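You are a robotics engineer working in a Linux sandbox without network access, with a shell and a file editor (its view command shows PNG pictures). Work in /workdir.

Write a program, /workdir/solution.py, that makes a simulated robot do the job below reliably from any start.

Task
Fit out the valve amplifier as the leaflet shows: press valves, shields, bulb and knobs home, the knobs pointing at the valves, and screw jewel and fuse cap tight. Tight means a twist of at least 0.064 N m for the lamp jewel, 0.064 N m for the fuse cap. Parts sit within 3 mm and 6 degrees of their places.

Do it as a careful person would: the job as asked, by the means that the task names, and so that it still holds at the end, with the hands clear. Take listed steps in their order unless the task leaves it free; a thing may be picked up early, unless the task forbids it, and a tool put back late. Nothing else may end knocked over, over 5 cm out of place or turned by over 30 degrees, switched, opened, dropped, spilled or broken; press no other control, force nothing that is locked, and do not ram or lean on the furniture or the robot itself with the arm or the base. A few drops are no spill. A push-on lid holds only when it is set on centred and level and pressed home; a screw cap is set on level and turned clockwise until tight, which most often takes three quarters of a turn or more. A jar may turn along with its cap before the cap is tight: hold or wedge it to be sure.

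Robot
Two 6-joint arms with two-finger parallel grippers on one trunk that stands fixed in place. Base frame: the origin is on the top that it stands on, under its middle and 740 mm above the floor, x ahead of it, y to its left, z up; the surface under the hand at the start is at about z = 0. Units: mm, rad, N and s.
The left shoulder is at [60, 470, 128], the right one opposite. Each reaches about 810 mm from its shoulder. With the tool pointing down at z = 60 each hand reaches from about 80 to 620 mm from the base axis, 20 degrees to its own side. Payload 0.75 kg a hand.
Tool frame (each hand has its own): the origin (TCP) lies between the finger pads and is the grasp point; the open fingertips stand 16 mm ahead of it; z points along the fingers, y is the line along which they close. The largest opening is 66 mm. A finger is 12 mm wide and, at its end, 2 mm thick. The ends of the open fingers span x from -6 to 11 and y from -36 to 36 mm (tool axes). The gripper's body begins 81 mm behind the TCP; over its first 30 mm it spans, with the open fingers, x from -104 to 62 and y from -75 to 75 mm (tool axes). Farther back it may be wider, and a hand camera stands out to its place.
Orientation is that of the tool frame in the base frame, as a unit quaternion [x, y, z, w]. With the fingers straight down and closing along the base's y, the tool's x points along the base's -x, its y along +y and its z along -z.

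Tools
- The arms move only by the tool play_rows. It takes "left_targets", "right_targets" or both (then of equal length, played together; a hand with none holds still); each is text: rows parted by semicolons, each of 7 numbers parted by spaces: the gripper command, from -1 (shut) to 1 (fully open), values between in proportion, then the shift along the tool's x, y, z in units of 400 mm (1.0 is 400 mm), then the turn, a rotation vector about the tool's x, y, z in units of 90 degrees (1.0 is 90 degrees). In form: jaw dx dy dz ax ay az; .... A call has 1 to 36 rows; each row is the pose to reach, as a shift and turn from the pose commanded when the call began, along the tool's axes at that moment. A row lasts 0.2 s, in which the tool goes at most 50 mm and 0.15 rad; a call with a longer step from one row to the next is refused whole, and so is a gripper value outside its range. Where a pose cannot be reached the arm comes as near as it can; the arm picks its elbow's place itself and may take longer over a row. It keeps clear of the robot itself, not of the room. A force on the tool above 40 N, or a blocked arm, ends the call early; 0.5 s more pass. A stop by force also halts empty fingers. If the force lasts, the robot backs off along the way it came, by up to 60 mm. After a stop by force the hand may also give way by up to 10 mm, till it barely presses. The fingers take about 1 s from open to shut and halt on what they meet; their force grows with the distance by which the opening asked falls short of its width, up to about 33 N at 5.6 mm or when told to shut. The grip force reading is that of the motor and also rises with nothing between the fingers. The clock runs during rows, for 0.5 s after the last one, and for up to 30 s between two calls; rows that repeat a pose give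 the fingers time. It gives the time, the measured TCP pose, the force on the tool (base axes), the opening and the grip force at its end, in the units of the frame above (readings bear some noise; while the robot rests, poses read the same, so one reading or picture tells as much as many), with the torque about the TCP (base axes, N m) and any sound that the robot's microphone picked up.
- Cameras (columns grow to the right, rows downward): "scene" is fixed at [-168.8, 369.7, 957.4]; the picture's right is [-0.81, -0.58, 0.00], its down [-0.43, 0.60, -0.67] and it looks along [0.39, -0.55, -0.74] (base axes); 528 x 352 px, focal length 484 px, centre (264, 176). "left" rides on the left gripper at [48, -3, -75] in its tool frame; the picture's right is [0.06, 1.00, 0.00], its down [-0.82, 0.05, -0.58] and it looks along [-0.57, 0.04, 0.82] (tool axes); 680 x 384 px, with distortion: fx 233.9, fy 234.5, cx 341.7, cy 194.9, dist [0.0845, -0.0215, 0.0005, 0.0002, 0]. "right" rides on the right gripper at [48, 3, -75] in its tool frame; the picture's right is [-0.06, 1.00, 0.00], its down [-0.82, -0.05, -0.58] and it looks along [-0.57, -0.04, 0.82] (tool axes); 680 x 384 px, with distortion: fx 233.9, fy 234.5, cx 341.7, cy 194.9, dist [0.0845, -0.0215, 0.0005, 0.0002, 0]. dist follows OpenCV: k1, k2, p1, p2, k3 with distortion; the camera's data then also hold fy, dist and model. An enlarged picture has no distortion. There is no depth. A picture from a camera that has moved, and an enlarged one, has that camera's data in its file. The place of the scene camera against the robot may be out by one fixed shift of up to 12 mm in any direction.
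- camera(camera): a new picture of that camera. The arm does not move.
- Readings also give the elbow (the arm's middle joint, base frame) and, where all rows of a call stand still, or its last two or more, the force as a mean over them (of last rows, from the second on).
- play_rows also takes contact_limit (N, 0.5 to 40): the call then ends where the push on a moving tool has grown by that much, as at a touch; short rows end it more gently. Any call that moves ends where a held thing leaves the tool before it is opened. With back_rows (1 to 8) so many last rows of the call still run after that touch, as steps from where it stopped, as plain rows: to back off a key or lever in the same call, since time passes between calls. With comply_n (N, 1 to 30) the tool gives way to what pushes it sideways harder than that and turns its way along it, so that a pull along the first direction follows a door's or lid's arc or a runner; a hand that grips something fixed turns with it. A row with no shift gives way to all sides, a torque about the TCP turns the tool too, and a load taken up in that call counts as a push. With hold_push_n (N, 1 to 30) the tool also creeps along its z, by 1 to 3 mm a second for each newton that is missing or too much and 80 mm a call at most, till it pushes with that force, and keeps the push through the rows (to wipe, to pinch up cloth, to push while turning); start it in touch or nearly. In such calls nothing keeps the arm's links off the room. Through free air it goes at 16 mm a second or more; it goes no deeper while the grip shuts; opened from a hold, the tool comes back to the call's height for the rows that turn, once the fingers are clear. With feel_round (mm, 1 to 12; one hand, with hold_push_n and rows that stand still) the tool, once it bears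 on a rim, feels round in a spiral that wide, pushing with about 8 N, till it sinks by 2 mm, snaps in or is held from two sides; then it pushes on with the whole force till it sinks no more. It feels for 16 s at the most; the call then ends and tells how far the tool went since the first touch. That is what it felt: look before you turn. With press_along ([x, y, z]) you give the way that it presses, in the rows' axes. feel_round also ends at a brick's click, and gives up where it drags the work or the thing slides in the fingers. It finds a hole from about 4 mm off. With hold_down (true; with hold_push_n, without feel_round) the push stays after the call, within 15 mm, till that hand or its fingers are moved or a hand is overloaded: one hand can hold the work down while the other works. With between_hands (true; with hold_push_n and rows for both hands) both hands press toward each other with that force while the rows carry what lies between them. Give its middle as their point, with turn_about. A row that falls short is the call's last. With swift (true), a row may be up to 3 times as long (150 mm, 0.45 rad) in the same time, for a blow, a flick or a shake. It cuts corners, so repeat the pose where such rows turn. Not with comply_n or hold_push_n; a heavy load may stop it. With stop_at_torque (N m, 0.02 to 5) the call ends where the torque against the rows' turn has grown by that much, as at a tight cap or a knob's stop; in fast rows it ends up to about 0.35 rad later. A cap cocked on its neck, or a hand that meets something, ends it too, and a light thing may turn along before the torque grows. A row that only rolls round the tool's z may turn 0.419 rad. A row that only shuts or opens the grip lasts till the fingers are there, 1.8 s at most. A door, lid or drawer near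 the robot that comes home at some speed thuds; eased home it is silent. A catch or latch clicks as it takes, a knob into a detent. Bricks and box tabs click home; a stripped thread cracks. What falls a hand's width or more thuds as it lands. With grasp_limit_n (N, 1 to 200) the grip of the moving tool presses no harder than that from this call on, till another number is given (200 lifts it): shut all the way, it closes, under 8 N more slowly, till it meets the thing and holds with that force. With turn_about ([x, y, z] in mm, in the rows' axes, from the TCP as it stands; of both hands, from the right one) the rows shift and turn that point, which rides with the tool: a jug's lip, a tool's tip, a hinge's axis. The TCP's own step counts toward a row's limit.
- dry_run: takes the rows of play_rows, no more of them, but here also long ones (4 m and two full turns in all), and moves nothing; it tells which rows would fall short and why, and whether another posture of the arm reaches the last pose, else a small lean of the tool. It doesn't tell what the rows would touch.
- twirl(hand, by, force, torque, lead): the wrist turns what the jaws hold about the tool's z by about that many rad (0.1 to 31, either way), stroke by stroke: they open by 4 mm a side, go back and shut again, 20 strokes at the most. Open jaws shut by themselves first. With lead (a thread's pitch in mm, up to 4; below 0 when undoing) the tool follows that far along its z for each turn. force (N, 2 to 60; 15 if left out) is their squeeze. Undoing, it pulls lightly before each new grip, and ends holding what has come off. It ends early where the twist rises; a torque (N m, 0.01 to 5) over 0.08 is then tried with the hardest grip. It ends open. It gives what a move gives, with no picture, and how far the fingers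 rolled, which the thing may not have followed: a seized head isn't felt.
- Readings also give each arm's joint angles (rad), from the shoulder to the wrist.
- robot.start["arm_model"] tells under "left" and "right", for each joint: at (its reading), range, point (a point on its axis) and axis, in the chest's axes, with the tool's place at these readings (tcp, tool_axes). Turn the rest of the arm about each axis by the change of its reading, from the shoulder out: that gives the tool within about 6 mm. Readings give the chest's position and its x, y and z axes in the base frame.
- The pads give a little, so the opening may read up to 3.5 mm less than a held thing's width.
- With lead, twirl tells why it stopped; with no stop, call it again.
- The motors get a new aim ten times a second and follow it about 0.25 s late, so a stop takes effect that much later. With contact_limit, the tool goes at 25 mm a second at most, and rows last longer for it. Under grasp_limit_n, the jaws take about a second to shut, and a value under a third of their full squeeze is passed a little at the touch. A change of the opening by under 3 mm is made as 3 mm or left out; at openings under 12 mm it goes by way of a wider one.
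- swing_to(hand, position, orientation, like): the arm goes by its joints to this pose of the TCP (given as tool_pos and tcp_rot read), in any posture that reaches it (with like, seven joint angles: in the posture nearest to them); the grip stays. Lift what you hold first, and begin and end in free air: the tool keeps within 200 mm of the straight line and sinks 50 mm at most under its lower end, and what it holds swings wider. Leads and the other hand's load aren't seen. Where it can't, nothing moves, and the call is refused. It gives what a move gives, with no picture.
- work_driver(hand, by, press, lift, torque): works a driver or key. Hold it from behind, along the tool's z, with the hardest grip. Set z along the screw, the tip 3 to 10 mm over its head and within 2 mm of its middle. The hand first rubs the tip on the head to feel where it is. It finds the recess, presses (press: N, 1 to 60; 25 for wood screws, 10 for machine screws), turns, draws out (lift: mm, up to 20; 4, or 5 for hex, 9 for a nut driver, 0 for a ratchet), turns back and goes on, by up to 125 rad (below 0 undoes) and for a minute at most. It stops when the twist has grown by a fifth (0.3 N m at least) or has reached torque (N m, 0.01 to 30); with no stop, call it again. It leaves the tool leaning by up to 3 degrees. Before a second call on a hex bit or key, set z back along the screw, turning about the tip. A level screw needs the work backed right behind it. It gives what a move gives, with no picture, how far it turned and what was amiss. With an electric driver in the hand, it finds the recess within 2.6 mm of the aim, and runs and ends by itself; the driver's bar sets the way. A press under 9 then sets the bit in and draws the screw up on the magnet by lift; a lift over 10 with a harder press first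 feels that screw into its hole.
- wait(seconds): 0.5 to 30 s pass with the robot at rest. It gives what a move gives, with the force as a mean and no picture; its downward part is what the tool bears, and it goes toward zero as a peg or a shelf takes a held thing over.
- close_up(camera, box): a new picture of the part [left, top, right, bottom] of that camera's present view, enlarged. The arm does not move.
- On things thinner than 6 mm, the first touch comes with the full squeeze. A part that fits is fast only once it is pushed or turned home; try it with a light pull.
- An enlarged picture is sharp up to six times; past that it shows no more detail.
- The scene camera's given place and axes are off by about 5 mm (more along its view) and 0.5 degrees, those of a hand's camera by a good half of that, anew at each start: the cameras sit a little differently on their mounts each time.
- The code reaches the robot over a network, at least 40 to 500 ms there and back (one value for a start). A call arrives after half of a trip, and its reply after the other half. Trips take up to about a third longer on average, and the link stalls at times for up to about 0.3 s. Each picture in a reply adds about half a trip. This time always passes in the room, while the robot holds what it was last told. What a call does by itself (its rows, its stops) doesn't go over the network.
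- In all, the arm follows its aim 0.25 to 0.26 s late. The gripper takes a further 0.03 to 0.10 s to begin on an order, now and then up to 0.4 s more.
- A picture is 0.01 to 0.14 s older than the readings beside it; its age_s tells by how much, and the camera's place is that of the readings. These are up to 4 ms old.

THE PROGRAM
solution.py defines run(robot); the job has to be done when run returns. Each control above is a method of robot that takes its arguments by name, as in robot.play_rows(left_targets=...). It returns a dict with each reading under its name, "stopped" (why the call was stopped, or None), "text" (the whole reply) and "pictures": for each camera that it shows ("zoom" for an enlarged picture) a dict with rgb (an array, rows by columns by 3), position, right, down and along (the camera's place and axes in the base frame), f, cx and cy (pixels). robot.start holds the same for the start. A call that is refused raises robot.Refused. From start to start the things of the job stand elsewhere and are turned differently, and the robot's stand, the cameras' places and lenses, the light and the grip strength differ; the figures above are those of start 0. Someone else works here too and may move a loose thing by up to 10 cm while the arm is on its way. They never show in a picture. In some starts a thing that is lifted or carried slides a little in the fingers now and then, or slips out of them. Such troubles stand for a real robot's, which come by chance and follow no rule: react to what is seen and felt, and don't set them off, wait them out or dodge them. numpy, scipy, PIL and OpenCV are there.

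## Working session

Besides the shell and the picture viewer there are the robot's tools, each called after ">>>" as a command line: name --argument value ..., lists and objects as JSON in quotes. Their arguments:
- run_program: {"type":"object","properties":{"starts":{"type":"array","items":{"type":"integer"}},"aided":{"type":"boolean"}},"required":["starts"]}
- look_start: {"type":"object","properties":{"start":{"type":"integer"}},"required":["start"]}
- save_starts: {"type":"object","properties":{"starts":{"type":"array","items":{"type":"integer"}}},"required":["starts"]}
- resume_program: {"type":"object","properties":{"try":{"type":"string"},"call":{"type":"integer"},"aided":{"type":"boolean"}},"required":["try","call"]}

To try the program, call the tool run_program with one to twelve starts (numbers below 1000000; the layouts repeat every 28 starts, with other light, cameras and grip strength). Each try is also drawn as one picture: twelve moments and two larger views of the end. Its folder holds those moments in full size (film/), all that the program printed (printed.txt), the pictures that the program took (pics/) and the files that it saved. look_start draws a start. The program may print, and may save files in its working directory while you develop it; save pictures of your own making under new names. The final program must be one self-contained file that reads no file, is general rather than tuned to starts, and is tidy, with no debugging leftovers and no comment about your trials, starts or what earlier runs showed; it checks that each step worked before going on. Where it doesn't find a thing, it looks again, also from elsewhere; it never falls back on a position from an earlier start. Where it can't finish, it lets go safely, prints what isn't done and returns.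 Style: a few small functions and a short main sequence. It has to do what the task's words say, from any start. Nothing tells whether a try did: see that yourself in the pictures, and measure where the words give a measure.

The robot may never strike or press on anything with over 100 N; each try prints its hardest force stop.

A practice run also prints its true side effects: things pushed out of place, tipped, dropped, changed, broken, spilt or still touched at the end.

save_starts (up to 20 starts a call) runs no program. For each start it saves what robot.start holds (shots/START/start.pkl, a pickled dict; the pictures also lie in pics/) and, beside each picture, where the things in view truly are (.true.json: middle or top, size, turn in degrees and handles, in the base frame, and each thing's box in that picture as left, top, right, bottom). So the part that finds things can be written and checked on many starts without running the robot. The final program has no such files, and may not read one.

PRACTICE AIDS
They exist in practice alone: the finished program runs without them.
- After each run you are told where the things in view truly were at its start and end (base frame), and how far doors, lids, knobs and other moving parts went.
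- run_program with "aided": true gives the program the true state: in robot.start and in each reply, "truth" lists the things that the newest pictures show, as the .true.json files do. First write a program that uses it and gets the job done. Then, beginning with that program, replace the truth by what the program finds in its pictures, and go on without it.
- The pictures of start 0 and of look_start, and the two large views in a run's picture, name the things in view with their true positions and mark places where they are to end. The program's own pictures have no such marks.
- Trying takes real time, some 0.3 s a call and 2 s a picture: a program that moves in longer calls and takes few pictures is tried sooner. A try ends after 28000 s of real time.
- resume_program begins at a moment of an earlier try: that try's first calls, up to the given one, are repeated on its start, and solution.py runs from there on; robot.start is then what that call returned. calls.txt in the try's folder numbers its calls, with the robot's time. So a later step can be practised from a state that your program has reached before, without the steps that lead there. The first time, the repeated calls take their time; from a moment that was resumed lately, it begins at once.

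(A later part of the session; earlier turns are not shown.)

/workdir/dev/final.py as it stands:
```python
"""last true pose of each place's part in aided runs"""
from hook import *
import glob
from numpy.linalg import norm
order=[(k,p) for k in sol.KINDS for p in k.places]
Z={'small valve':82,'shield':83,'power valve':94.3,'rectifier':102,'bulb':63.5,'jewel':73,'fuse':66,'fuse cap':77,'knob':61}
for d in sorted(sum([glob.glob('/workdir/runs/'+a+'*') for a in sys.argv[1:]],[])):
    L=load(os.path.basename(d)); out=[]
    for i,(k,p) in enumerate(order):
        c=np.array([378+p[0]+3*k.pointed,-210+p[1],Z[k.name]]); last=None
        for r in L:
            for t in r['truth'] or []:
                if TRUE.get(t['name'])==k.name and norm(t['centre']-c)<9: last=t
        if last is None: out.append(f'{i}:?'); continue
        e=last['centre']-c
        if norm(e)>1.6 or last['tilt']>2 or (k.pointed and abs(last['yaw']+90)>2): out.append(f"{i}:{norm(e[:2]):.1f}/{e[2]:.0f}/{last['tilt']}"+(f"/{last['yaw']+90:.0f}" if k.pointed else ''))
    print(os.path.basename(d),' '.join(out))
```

```bash
cd /workdir; ls runs | tail -15; python dev/summ.py 036 | tail -60; python dev/final.py 036 | tail -30
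```

```text
035_start45
035_start46
035_start47
036_start2019
036_start2050
036_start2079
036_start2109
036_start2140
036_start2169
036_start2198
036_start2228
036_start2257
036_start2286
036_start2315
036_start2333
036_start2019 t ['1251'] 5: e-0.5,1.0,-4.1/0 | 10: s9 T-0.12 STOP2 | 12: s10 T-0.15 STOP2 | 14: miss1 | 16: e6.6,0.2,0.2/0 e2.0,0.7,0.8/1 miss1
036_start2050 t ['1123'] 10: s9 T-0.15 STOP2 | 12: s10 T-0.04 STOP2 | 13: miss1 | 14: miss1 | 15: e-0.6,0.5,0.4/3
036_start2079 t ['1237'] 10: s9 T-0.11 STOP2 [is not where it was seen] | 12: s8 T-0.18 STOP2
036_start2109 t ['1089'] 1: e2.4,-0.4,-3.0/1 | 6: e2.5,-0.5,-3.3/0 | 7: e1.5,-1.0,-2.8/0 | 10: s9 T-0.10 STOP2 | 12: s10 T-0.09 STOP2 | 14: miss1 | 16: miss1 | 17: miss1
036_start2140 t ['1114'] 10: s9 T-0.15 STOP2 | 12: s10 T-0.12 STOP2 | 13: miss1 | 17: miss1 [is not rightly between the finge]
036_start2169 t ['1467'] 2: e-1.9,0.4,0.4/1 | 8: e-1.7,-1.0,0.8/4 e0.1,-1.1,1.7/10 e0.2,-1.1,0.8/19 e0.3,-1.3,1.0/23 miss3 F31 [has swivelled in the fingers] [was not found] [was not found] [was not found] [was not found] FAILED | 10: s9 T-0.09 STOP2 | 12: s10 T-0.15 STOP2 | 13: miss1 [is not where it was seen] | 16: miss1 | 17: e-2.4,0.0,-0.2/1 miss1
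036_start2198 t ['1077'] 10: s9 T-0.13 STOP2 | 12: s10 T-0.15 STOP2 | 13: miss1 | 14: miss1
036_start2228 t ['1301'] 10: s9 T-0.14 STOP2 | 12: s10 T-0.10 STOP2 | 13: miss1 | 15: miss1 | 16: miss1 | 17: miss1
036_start2257 t ['1163'] 10: s9 T-0.17 STOP2 | 12: s10 T-0.15 STOP2
036_start2286 t ['1063'] 10: s9 T-0.13 STOP2 | 12: s10 T-0.07 STOP2 | 13: miss1 | 16: miss1 | 17: e6.8,-0.1,0.2/1 e-0.4,0.2,-0.4/3 miss1
036_start2315 t ['1191'] 6: e-1.8,0.0,-0.5/1 | 10: s9 T-0.15 STOP2 | 12: s10 T-0.14 STOP2 | 13: miss1 | 15: miss1 | 17: miss1
036_start2333 t ['1129'] 1: e1.8,0.1,-1.0/0 | 5: e1.1,-1.7,-1.4/1 | 6: e2.3,-0.5,-2.5/0 | 7: e2.1,-0.2,-1.8/0 | 10: s9 T-0.13 STOP2 | 12: s10 T-0.01 STOP2 | 13: e1.2,0.2,-2.4/1 | 15: miss1
036_start2019 8:2.2/1/3
036_start2050 
036_start2079 
036_start2109 
036_start2140 
036_start2169 8:?
036_start2198 
036_start2228 
036_start2257 
036_start2286 
036_start2315 
036_start2333 
```

```bash
cd /workdir; grep -n "^== " runs/036_start2169/trace.txt; awk '/^== 8 /,/^== 10 /' runs/036_start2169/trace.txt | cut -c1-220 | head -200
```

```text
6:== 0 call 29 t 75
42:== 1 call 60 t 116
79:== 2 call 92 t 154
116:== 3 call 124 t 192
165:== 4 call 168 t 245
212:== 5 call 210 t 295
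262:== 6 call 255 t 344
303:== 7 call 291 t 387
342:== 8 call 325 t 428
560:== 9 call 520 t 832
598:== 10 call 553 t 872
665:== 11 call 632 t 1040
708:== 12 call 672 t 1081
775:== 13 call 753 t 1239
841:== 14 call 811 t 1330
881:== 15 call 846 t 1372
920:== 16 call 879 t 1411
971:== 17 call 922 t 1467
== 8 call 325 t 428
rectifier (0, -124)
    326 take z 130.2 yaw 40 err 1.3 0.7 6.2 -0.0 0.9 push 0 F [ 0  0 -2] T 0.02 o 36.4
    327 take z 131.1 yaw 53 err 0.1 2.3 7.1 0.4 0.5 push 0 F [-4 -5 -2] T -0.05 o 36.4
  pic37 take like 0.83 crisp 0.99 at [ 60.8 252.9 -45.5] head 0 tilt 0.0
  pic37 take like 0.83 crisp 0.99 at [ 60.8 252.9 -45.5] head 0 tilt 0.0
    330 take z 129.8 yaw 50 err 1.2 1.7 5.8 0.3 0.3 push 0 F [-6 -7 -4] T 0.04 o 48.4
    331 take z 88.1 yaw 50 err 0.3 1.2 10.6 -0.1 0.6 push 0 F [7 9 1] T 0.02 o 48.4
    332 take z 64.9 yaw 50 err 0.3 0.9 -0.6 0.1 0.2 push 0 F [0 0 1] T 0.01 o 48.4
  pic38 take like 0.74 crisp 0.94 at [ 60.8 252.7 -45.5] head 0 tilt 0.0
  pic38 take like 0.74 crisp 0.94 at [ 60.8 252.7 -45.5] head 0 tilt 0.0
    334 take z 60.0 yaw 50 err -0.2 1.0 -0.5 0.1 0.0 push 0 F [0 1 2] T -0.04 o 48.4
    335 take z 31.2 yaw 50 err -0.9 0.4 -0.3 0.4 0.1 push 0 F [0 0 1] T -0.03 o 48.4
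    336 take z 13.8 yaw 50 err -0.5 0.7 -0.7 0.5 -0.1 push 0 F [1 1 2] T 0.00 o 48.4
    grip 0 err [-0.3  0.8 -1.6] o 35.2
    338 take z 31.4 yaw 50 err -0.2 0.7 6.9 0.1 0.6 push 0 F [ 1  1 -3] T 0.01 o 35.2
    339 take z 56.8 yaw 51 err -1.0 0.8 7.3 0.5 0.8 push 0 F [ 1  1 -3] T -0.02 o 35.2
  took, opening 35.2 held [32.7  0.  62.3] grasp [ 61. 253.  15.  50.  30.] yaw 30 head 0
    340 hover z 131.2 yaw 50 err -12.6 -14.9 7.2 0.3 0.4 push 0 F [ 2  2 -2] T 0.00 o 34.9
    341 hover z 128.1 yaw 30 err 0.7 1.4 4.1 0.4 0.4 push 0 F [4 2 2] T -0.06 o 34.9
    342 hover z 53.5 yaw 30 err 1.4 1.2 3.1 0.5 0.3 push 0 F [0 0 2] T 0.04 o 34.9
    343 hover z 37.8 yaw 30 err 0.2 0.8 2.4 0.1 0.3 push 0 F [ 0 -1  1] T 0.03 o 34.9
  seat [-0.   0.   0.  30.  30.2] tip [32.7  0.  62.3] opening 34.9 TRUE -1.7,-1.0,0.8/4
    345 lead z 29.6 yaw 30 err -0.7 0.6 1.2 0.1 0.3 push 0 F [0 0 1] T 0.02 o 34.9
    346 lead z 24.1 yaw 30 err 0.1 0.9 0.7 0.3 0.3 push 0 F [1 0 1] T 0.04 o 34.9
    347 lead z 18.1 yaw 30 err -0.3 -0.3 -0.3 0.3 0.3 push 0 F [0 0 2] T 0.05 o 34.9
    348 lead z 17.3 yaw 30 err 0.0 -0.3 0.4 0.3 0.3 push 0 F [0 0 3] T 0.06 o 34.9
    349 lead z 15.1 yaw 30 err 0.5 -0.0 -0.3 0.2 0.3 push 0 F [1 0 2] T 0.04 o 34.9
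    350 lead z 14.1 yaw 30 err 0.1 -0.1 0.2 0.4 0.3 push 0 F [0 0 1] T 0.07 o 34.9
    351 lead z 13.1 yaw 30 err 0.3 -0.1 0.7 0.3 0.3 push 0 F [0 1 1] T 0.02 o 34.9
    352 lead z 11.1 yaw 30 err 0.7 -0.2 0.2 0.4 0.3 push 0 F [-1  1  3] T 0.07 o 34.9
    353 lead z 9.5 yaw 30 err 0.4 0.1 0.1 0.5 0.3 push 0 F [0 1 2] T 0.05 o 34.9
    354 lead z 9.6 yaw 30 err 1.7 0.6 1.7 0.3 0.6 push 0 F [-1  0  4] T 0.02 o 34.9
    355 lead z 9.7 yaw 30 err 2.4 0.9 3.3 0.4 0.8 push 0 F [0 0 6] T 0.02 o 34.9
    356 lead z 9.4 yaw 30 err 2.9 1.3 3.0 0.4 1.0 push 8 F [-2 -1 16] T -0.01 o 34.9
    357 lead z 9.2 yaw 30 err 2.5 1.3 2.8 0.5 1.0 push 17 F [-2  0 23] T -0.04 o 34.9
  led in
    358 press z 8.6 yaw 31 err 0.9 2.0 2.2 0.8 0.7 push 25 F [-3  0 28] T -0.06 o 34.9
    359 press z 7.7 yaw 31 err -0.2 2.7 1.3 1.3 0.6 push 29 F [-5  1 31] T 0.00 o 34.9
    360 press z 27.1 yaw 30 err 1.0 -0.2 1.7 0.3 0.4 push 0 F [ 1  0 -4] T -0.02 o 34.8
    361 hover z 130.0 yaw 30 err 0.9 1.3 6.0 0.3 0.8 push 0 F [ 0  0 -3] T -0.02 o 34.8
    362 hover z 130.8 yaw 30 err 0.5 1.2 6.8 0.3 0.8 push 0 F [ 0  0 -4] T -0.01 o 34.8
    363 hover z 54.0 yaw 30 err 1.3 0.7 3.6 0.4 0.2 push 0 F [0 0 1] T 0.04 o 34.8
    364 hover z 37.0 yaw 30 err 0.2 0.7 1.6 0.5 0.2 push 0 F [0 1 3] T 0.04 o 34.8
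  pic40 hover like 0.06 crisp 0.32 at [  13.7 -115.8   38.7] head 30 tilt 14.4
  pic40 hover like 0.10 crisp 0.34 at [  12.2 -116.8   38.6] head 30 tilt 12.8
  pic40 hover like 0.11 crisp 0.29 at [  10.2 -118.    37.9] head 30 tilt 10.3
  pic40 hover like 0.06 crisp 0.29 at [   5.6 -120.1   36.7] head 30 tilt 5.5
  pic40 hover like 0.08 crisp 0.30 at [   3.4 -121.4   36.5] head 30 tilt 3.1
  pic40 hover like 0.11 crisp 0.28 at [   1.3 -122.9   36.6] head 30 tilt 0.8
  pic40 hover like 0.13 crisp 0.25 at [  -0.7 -124.    36.5] head 30 tilt 1.8
  pic40 hover like 0.20 crisp 0.37 at [  -5.2 -127.2   37.7] head 30 tilt 7.2
  pic40 hover like 0.19 crisp 0.31 at [  -5.9 -127.4   37.5] head 30 tilt 8.1
  pic40 hover like 0.18 crisp 0.32 at [  -8.9 -129.2   38.3] head 30 tilt 11.3
  pic40 hover like 0.22 crisp 0.30 at [ -13.6 -131.4   39.1] head 30 tilt 16.5
  seat [-0.   0.   0.  30.  37.7] tip [38.5 -0.3 57.5] opening 34.8 TRUE 0.1,-1.1,1.7/10
    366 lead z 30.1 yaw 30 err 0.1 1.1 1.7 0.3 0.2 push 0 F [ 4  2 -1] T 0.03 o 34.8
    367 lead z 23.6 yaw 30 err -0.2 0.4 0.2 0.4 0.3 push 0 F [0 0 1] T 0.04 o 34.8
    368 lead z 18.9 yaw 30 err 0.5 0.2 0.5 0.1 0.3 push 0 F [1 0 3] T 0.05 o 34.8
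    369 lead z 16.7 yaw 30 err -0.1 -0.0 -0.2 0.1 0.2 push 0 F [1 0 2] T 0.02 o 34.8
    370 lead z 14.4 yaw 30 err -0.0 0.1 -1.0 0.2 0.2 push 0 F [0 1 1] T 0.07 o 34.8
    371 lead z 13.5 yaw 30 err -0.5 -0.1 -0.4 0.2 0.2 push 0 F [0 0 2] T 0.06 o 34.8
    372 lead z 12.0 yaw 30 err -0.0 -0.1 -0.4 0.2 0.2 push 0 F [-1  1  3] T 0.08 o 34.8
    373 lead z 11.3 yaw 30 err 0.3 -0.2 0.4 0.0 0.4 push 0 F [ 0 -1  3] T 0.04 o 34.8
    374 lead z 11.2 yaw 30 err 0.8 0.1 1.8 0.2 0.6 push 0 F [0 0 4] T 0.07 o 34.8
    375 lead z 11.2 yaw 30 err 2.7 0.6 3.3 0.2 1.0 push 0 F [0 1 7] T 0.03 o 34.8
    376 lead z 11.2 yaw 30 err 3.0 0.5 3.3 0.3 1.0 push 7 F [ 1  0 14] T -0.01 o 34.8
    377 lead z 11.0 yaw 30 err 3.2 0.5 3.1 0.3 1.1 push 14 F [ 0 -1 23] T 0.04 o 34.8
  MISS
    378 lead z 27.7 yaw 30 err 1.0 0.5 2.3 0.4 0.6 push 0 F [ 2  1 -4] T -0.04 o 34.8
    379 hover z 129.7 yaw 30 err 1.8 0.4 5.7 -0.1 0.8 push 0 F [ 2  1 -3] T -0.02 o 34.8
    380 hover z 130.2 yaw 30 err 1.9 0.3 6.2 -0.1 0.8 push 0 F [ 0  0 -3] T -0.01 o 34.8
    381 hover z 53.4 yaw 30 err 1.3 0.5 3.0 0.4 0.2 push 0 F [0 0 2] T 0.00 o 34.8
    382 hover z 37.7 yaw 30 err 0.4 -0.4 2.3 0.1 0.3 push 0 F [0 0 2] T 0.03 o 34.8
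  pic41 hover like 0.17 crisp 0.37 at [  14.7 -117.    39.6] head 30 tilt 14.7
  pic41 hover like 0.17 crisp 0.37 at [  13.5 -117.7   39.6] head 30 tilt 13.6
  pic41 hover like 0.21 crisp 0.26 at [   9.5 -119.5   39.1] head 30 tilt 9.4
  pic41 hover like 0.24 crisp 0.27 at [   6.9 -121.3   38.4] head 30 tilt 6.2
  pic41 hover like 0.22 crisp 0.40 at [   2.7 -123.    38. ] head 30 tilt 1.8
  pic41 hover like 0.24 crisp 0.35 at [   1.4 -123.6   38.1] head 30 tilt 0.6
  pic41 hover like 0.29 crisp 0.41 at [  -2.1 -125.6   38.3] head 30 tilt 3.1
  pic41 hover like 0.27 crisp 0.43 at [  -3.1 -126.7   38.1] head 30 tilt 4.9
  pic41 hover like 0.26 crisp 0.41 at [  -4.3 -127.2   38.1] head 30 tilt 6.0
  pic41 hover like 0.26 crisp 0.38 at [  -6.6 -128.9   38.8] head 30 tilt 8.3
  pic41 hover like 0.14 crisp 0.31 at [ -11.  -131.2   39. ] head 30 tilt 13.4
  seat [-0.   0.   0.  30.  41.2] tip [41.3 -0.1 54.5] opening 34.8 TRUE 0.2,-1.1,0.8/19
    384 lead z 30.6 yaw 31 err -0.1 1.8 2.2 0.5 0.2 push 0 F [4 2 0] T 0.04 o 34.8
    385 lead z 23.5 yaw 30 err -0.7 1.4 0.1 0.1 0.4 push 0 F [-1  0  2] T 0.06 o 34.8
    386 lead z 17.8 yaw 30 err 0.1 0.0 -0.6 0.3 0.3 push 0 F [0 0 1] T 0.07 o 34.8
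    387 lead z 16.5 yaw 30 err 0.3 -0.3 -0.4 0.1 0.3 push 0 F [1 0 2] T 0.05 o 34.8
    388 lead z 15.1 yaw 30 err 0.4 -0.1 -0.3 0.2 0.3 push 0 F [0 0 2] T 0.09 o 34.8
    389 lead z 13.4 yaw 30 err 0.4 -0.1 -0.5 0.2 0.3 push 0 F [-1  0  2] T 0.04 o 34.8
    390 lead z 12.2 yaw 30 err 0.3 -0.2 -0.2 0.2 0.3 push 0 F [0 0 1] T 0.05 o 34.8
    391 lead z 10.7 yaw 30 err 0.2 -0.1 -0.2 0.1 0.3 push 0 F [0 0 2] T 0.05 o 34.8
    392 lead z 9.7 yaw 30 err -0.1 -0.1 0.3 0.3 0.3 push 0 F [0 0 2] T 0.10 o 34.8
    393 lead z 9.7 yaw 30 err 1.9 -0.0 1.8 0.3 0.6 push 0 F [-1  1  4] T 0.06 o 34.8
    394 lead z 9.7 yaw 30 err 2.2 0.2 3.3 0.2 0.8 push 0 F [-1  0  6] T 0.07 o 34.8
    395 lead z 9.5 yaw 30 err 2.6 0.2 3.1 0.2 0.9 push 7 F [ 0  0 14] T 0.08 o 34.8
    396 lead z 9.4 yaw 30 err 2.7 -0.1 3.0 0.4 0.9 push 16 F [-5 -2 29] T 0.06 o 34.8
  MISS
    397 lead z 27.9 yaw 30 err 1.6 0.1 2.5 0.3 0.6 push 0 F [ 1  1 -4] T -0.07 o 34.8
    398 hover z 130.3 yaw 30 err 1.0 0.5 6.3 -0.1 0.6 push 0 F [ 2  0 -3] T -0.01 o 34.8
    399 hover z 128.1 yaw 30 err -0.4 0.1 4.1 0.4 0.4 push 0 F [4 1 1] T 0.06 o 34.8
    400 hover z 53.4 yaw 31 err 0.6 1.3 3.0 0.5 0.3 push 0 F [0 0 2] T 0.05 o 34.8
    401 hover z 37.8 yaw 30 err 0.8 -0.7 2.4 0.0 0.3 push 0 F [1 0 1] T 0.04 o 34.8
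  pic42 hover like 0.32 crisp 0.33 at [  14.5 -117.2   38.6] head 30 tilt 14.7
  pic42 hover like 0.22 crisp 0.34 at [   9.6 -119.9   38. ] head 30 tilt 9.1
  pic42 hover like 0.23 crisp 0.42 at [   9.  -120.4   37.8] head 30 tilt 8.6
  pic42 hover like 0.29 crisp 0.43 at [   8.  -120.5   37.5] head 30 tilt 7.9
  pic42 hover like 0.28 crisp 0.29 at [   2.1 -123.9   37.1] head 30 tilt 1.2
  pic42 hover like 0.30 crisp 0.31 at [   1.1 -124.6   37. ] head 30 tilt 0.1
  pic42 hover like 0.30 crisp 0.32 at [   0.9 -124.7   37. ] head 30 tilt 0.2
  pic42 hover like 0.18 crisp 0.30 at [  -2.8 -127.2   37.8] head 30 tilt 4.6
  pic42 hover like 0.16 crisp 0.30 at [  -6.9 -129.3   38.5] head 30 tilt 8.8
  pic42 hover like 0.11 crisp 0.27 at [  -7.4 -129.8   38.8] head 30 tilt 9.6
  pic42 hover like 0.11 crisp 0.28 at [ -13.5 -132.8   39.7] head 30 tilt 16.6
  seat [ 0.   0.   0.  30.  33.7] tip [35.8  0.1 59.6] opening 34.8 TRUE 0.3,-1.3,1.0/23
    403 lead z 30.2 yaw 30 err 1.6 1.2 1.8 0.1 0.7 push 0 F [-3  0 -2] T -0.04 o 34.8
    404 lead z 23.5 yaw 30 err -0.8 -0.2 0.1 0.1 0.2 push 0 F [0 0 1] T -0.01 o 34.8
    405 lead z 18.3 yaw 30 err -0.8 0.1 -0.1 0.1 0.1 push 0 F [0 0 2] T 0.01 o 34.8
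    406 lead z 16.5 yaw 30 err -0.4 0.5 -0.4 0.1 0.1 push 0 F [0 0 1] T 0.05 o 34.8
    407 lead z 14.9 yaw 30 err -0.4 0.5 -0.5 0.2 0.1 push 0 F [0 0 2] T 0.02 o 34.8
    408 lead z 13.5 yaw 30 err -0.4 0.4 -0.4 0.2 0.1 push 0 F [0 0 3] T 0.07 o 34.8
    409 lead z 12.4 yaw 30 err 0.7 0.7 0.0 0.1 0.4 push 0 F [0 0 4] T 0.04 o 34.8
    410 lead z 12.4 yaw 30 err 1.2 1.0 1.5 0.2 0.5 push 0 F [0 0 5] T 0.06 o 34.8
    411 lead z 12.4 yaw 30 err 2.5 1.5 3.0 0.3 0.8 push 0 F [ 0 -1  7] T 0.03 o 34.8
    412 lead z 12.1 yaw 31 err 3.2 1.5 2.7 0.7 1.1 push 8 F [-1  0 15] T -0.05 o 34.8
    413 lead z 11.8 yaw 31 err 2.6 1.1 2.4 0.5 0.9 push 16 F [-3 -1 25] T -0.01 o 34.8
  MISS
    414 lead z 27.0 yaw 30 err 1.6 0.5 1.6 0.0 0.5 push 0 F [ 2 -1 -4] T -0.05 o 34.8
    415 hover z 128.8 yaw 30 err 1.0 2.5 4.8 0.2 0.7 push 0 F [ 1  0 -3] T 0.00 o 34.8
    416 hover z 127.9 yaw 30 err 1.1 0.9 3.9 0.2 0.4 push 0 F [-2 -1 -3] T 0.03 o 34.8
    417 hover z 53.0 yaw 30 err 1.2 1.4 2.6 0.4 0.3 push 0 F [0 0 1] T 0.03 o 34.8
    418 hover z 36.6 yaw 30 err 0.7 0.2 1.2 0.2 0.2 push 0 F [0 1 2] T 0.00 o 34.8
  pic43 hover like 0.15 crisp 0.22 at [  14.5 -115.8   38.5] head 30 tilt 15.0
  pic43 hover like 0.14 crisp 0.32 at [  11.5 -117.    37.8] head 30 tilt 11.7
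  pic43 hover like 0.17 crisp 0.35 at [   6.8 -120.1   36.6] head 30 tilt 6.0
  pic43 hover like 0.17 crisp 0.34 at [   6.8 -120.1   36.6] head 30 tilt 6.0
  pic43 hover like 0.18 crisp 0.30 at [   3.3 -122.2   36.7] head 30 tilt 2.0
  pic43 hover like 0.20 crisp 0.30 at [   1.7 -123.1   36.7] head 30 tilt 0.1
  pic43 hover like 0.20 crisp 0.29 at [   0.1 -124.2   36.8] head 30 tilt 1.6
  pic43 hover like 0.21 crisp 0.38 at [  -3.9 -126.3   37. ] head 30 tilt 5.8
  pic43 hover like 0.17 crisp 0.36 at [  -5.5 -127.9   37.3] head 30 tilt 8.2
  pic43 hover like 0.21 crisp 0.40 at [ -10.7 -130.3   38. ] head 30 tilt 13.5
  pic43 hover like 0.21 crisp 0.40 at [ -10.7 -130.4   38. ] head 30 tilt 13.6
TROUBLE rectifier: it has swivelled in the fingers
    420 down z 128.9 yaw 30 err 1.3 1.0 4.9 0.2 1.0 push 0 F [ 1  0 -3] T -0.06 o 34.8
    422 down z 120.5 yaw 50 err -1.3 -0.4 -3.5 0.1 -0.3 push 0 F [-5 -7 -3] T 0.02 o 34.8
    423 down z -8.8 yaw 50 err -2.0 -0.3 -3.4 0.4 -0.6 push 0 F [0 0 2] T -0.04 o 34.8
    424 down z -20.1 yaw 50 err -1.7 -0.2 -2.7 0.0 -0.4 push 0 F [1 1 0] T -0.06 o 34.8
    425 down z -26.9 yaw 50 err -0.4 0.1 -1.4 0.1 -0.4 push 0 F [1 1 2] T -0.01 o 34.8
    426 press z -28.2 yaw 50 err -0.1 -0.1 -1.2 0.1 -0.4 push 0 F [0 0 1] T 0.01 o 34.8
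    427 press z -29.8 yaw 50 err -0.2 -0.1 -1.3 0.1 -0.5 push 0 F [ 0 -1  1] T 0.00 o 34.8
    428 press z -30.9 yaw 50 err 0.4 0.1 -0.9 0.0 -0.4 push 0 F [1 0 2] T -0.06 o 34.8
    429 press z -31.9 yaw 50 err 0.1 -0.4 -0.4 0.1 -0.4 push 0 F [1 0 1] T -0.02 o 34.8
    430 press z -33.6 yaw 50 err 0.6 -0.5 -0.6 0.0 -0.4 push 0 F [0 1 2] T 0.00 o 34.8
    431 press z -35.0 yaw 50 err 0.8 -0.6 -0.5 0.0 -0.3 push 0 F [0 1 1] T -0.06 o 34.8
    432 press z -36.5 yaw 50 err 0.7 -0.5 -0.5 0.1 -0.3 push 0 F [0 0 2] T 0.00 o 34.8
    433 press z -37.8 yaw 50 err 0.5 -0.5 -0.3 0.1 -0.3 push 0 F [1 1 2] T -0.03 o 34.8
    434 press z -39.0 yaw 50 err 0.5 -0.6 -0.0 0.1 -0.3 push 0 F [ 1 -1  2] T -0.01 o 34.8
    435 press z -39.1 yaw 50 err 0.9 -0.1 1.4 0.2 -0.2 push 0 F [0 0 3] T -0.01 o 34.8
    436 press z -39.2 yaw 50 err 1.3 0.2 2.8 0.3 -0.0 push 0 F [0 0 4] T 0.00 o 34.8
    437 press z -39.3 yaw 50 err 1.4 0.5 4.1 0.3 0.1 push 0 F [0 1 5] T 0.00 o 34.8
    438 press z -39.4 yaw 50 err 1.7 0.9 5.6 0.3 0.4 push 0 F [-1  0  6] T -0.02 o 34.8
    439 press z -39.4 yaw 50 err 2.4 1.3 7.1 0.4 0.5 push 0 F [-2 -2  6] T -0.04 o 34.8
    440 press z -39.5 yaw 50 err 2.5 1.8 8.5 0.2 0.7 push 0 F [ 0 -2  7] T -0.08 o 34.8
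    442 letgo z 81.8 yaw 50 err 2.0 -0.3 10.7 -0.1 0.3 push 0 F [ 0  1 -4] T 0.02 o 44.9
    443 letgo z 131.6 yaw 50 err 0.5 -1.6 7.6 -0.1 0.6 push 0 F [ 2  0 -3] T 0.02 o 44.9
    444 letgo z 132.1 yaw 50 err 0.4 -1.5 8.1 -0.1 0.6 push 0 F [ 1  1 -3] T -0.02 o 44.9
    445 lookout z 250.5 yaw -90 err 1.5 0.0 0.5 0.1 0.0 push 0 F [5 2 2] T 0.01 o 44.9
    447 lookout z 241.7 yaw -0 err 0.5 -0.7 1.7 -0.1 0.1 push 0 F [-1 -3 -2] T -0.03 o 44.9
    449 lookout z 210.4 yaw 90 err -0.1 -1.0 0.4 -0.1 -0.1 push 0 F [-3 -3 -2] T -0.03 o 44.9
    451 lookout z 209.3 yaw 110 err 0.5 -2.2 -0.7 -0.1 -0.3 push 0 F [3 4 1] T -0.06 o 44.9
    453 lookout z 211.0 yaw 70 err 0.4 -0.3 1.0 -0.1 0.3 push 0 F [-3 -3 -2] T 0.00 o 44.9
    455 lookout z 209.4 yaw 90 err 1.0 -1.0 -0.6 0.0 0.0 push 0 F [-4 -4 -3] T -0.03 o 44.9
    457 lookout z 210.4 yaw 90 err 0.2 -0.9 0.4 -0.2 -0.1 push 0 F [4 3 1] T -0.07 o 44.9
    459 lookout z 210.3 yaw 120 err 0.5 -1.0 0.3 0.0 -0.1 push 0 F [-4 -3 -3] T -0.08 o 44.9
  survey [('je', -109, -247), ('fu', 11, -243), ('bu', -169, -249), ('fu', -49, -245), ('kn', -210, -118), ('kn', -192, -58), ('kn', -160, -1), ('kn', -100, 1), ('kn', -140, 78)]
TROUBLE rectifier: it was not found
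    461 letgo z 271.3 yaw 120 err 0.1 -0.8 0.3 -0.2 0.1 push 0 F [-2 -3 -3] T -0.04 o 44.9
    463 letgo z 271.6 yaw 120 err 0.7 0.2 0.6 -0.2 0.1 push 0 F [-2 -3 -3] T 0.00 o 44.9
    464 lookout z 250.7 yaw -70 err -0.1 0.8 0.7 0.1 0.1 push 0 F [-3 -2 -4] T 0.04 o 44.9
    466 lookout z 241.3 yaw 20 err -0.6 -0.0 1.3 0.2 0.1 push 0 F [-1 -2 -2] T -0.01 o 44.9
    468 lookout z 210.0 yaw 110 err 0.7 -0.3 0.0 -0.3 -0.0 push 0 F [-3 -4 -2] T -0.05 o 44.9
    470 lookout z 209.8 yaw 70 err 0.1 -0.3 -0.2 -0.1 -0.2 push 0 F [-3 -4 -2] T 0.07 o 44.9
    472 lookout z 208.8 yaw 90 err 0.6 -0.2 -1.2 0.1 -0.3 push 0 F [-4 -4 -3] T -0.05 o 44.9
    474 lookout z 209.8 yaw 90 err -0.6 -0.2 -0.2 -0.1 -0.1 push 0 F [4 3 2] T -0.06 o 44.9
    476 lookout z 210.5 yaw 120 err 0.7 -0.9 0.5 -0.1 -0.1 push 0 F [-2 -4 -2] T -0.03 o 44.9
    478 lookout z 210.3 yaw 90 err 0.1 -0.2 0.3 -0.0 0.2 push 0 F [-3 -3 -2] T 0.03 o 44.9
  survey [('je', -109, -248), ('fu', 11, -244), ('bu', -169, -249), ('fu', -49, -246), ('kn', -209, -118), ('kn', -192, -58), ('kn', -160, -1), ('kn', -99, 1), ('kn', -140, 78)]
TROUBLE rectifier: it was not found
    480 letgo z 270.7 yaw 90 err 0.6 -0.8 -0.3 -0.4 -0.0 push 0 F [-4 -3 -4] T -0.06 o 44.9
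    482 letgo z 271.0 yaw 90 err 1.3 -0.2 0.0 -0.3 0.1 push 0 F [-3 -4 -4] T -0.05 o 44.9
    483 lookout z 250.6 yaw -110 err 0.5 -0.2 0.6 0.2 0.0 push 0 F [-5 -2 -4] T -0.01 o 44.9
    485 lookout z 239.1 yaw -20 err 0.5 -1.2 -0.9 -0.2 -0.2 push 0 F [2 4 2] T -0.01 o 44.9
    487 lookout z 209.9 yaw 70 err 0.2 -0.9 -0.1 -0.3 0.0 push 0 F [-4 -3 -2] T 0.00 o 44.9
    489 lookout z 210.4 yaw 90 err 0.6 -0.0 0.4 0.1 -0.0 push 0 F [-4 -4 -3] T -0.09 o 44.9
    491 lookout z 210.8 yaw 90 err -0.2 -1.9 0.8 0.0 -0.3 push 0 F [4 2 1] T -0.04 o 44.9
    493 lookout z 210.4 yaw 120 err 1.6 0.2 0.4 0.1 -0.4 push 0 F [-3 -4 -3] T -0.07 o 44.9
    495 lookout z 210.2 yaw 90 err 0.2 0.5 0.2 -0.1 0.2 push 0 F [-3 -2  0] T 0.05 o 44.9
```

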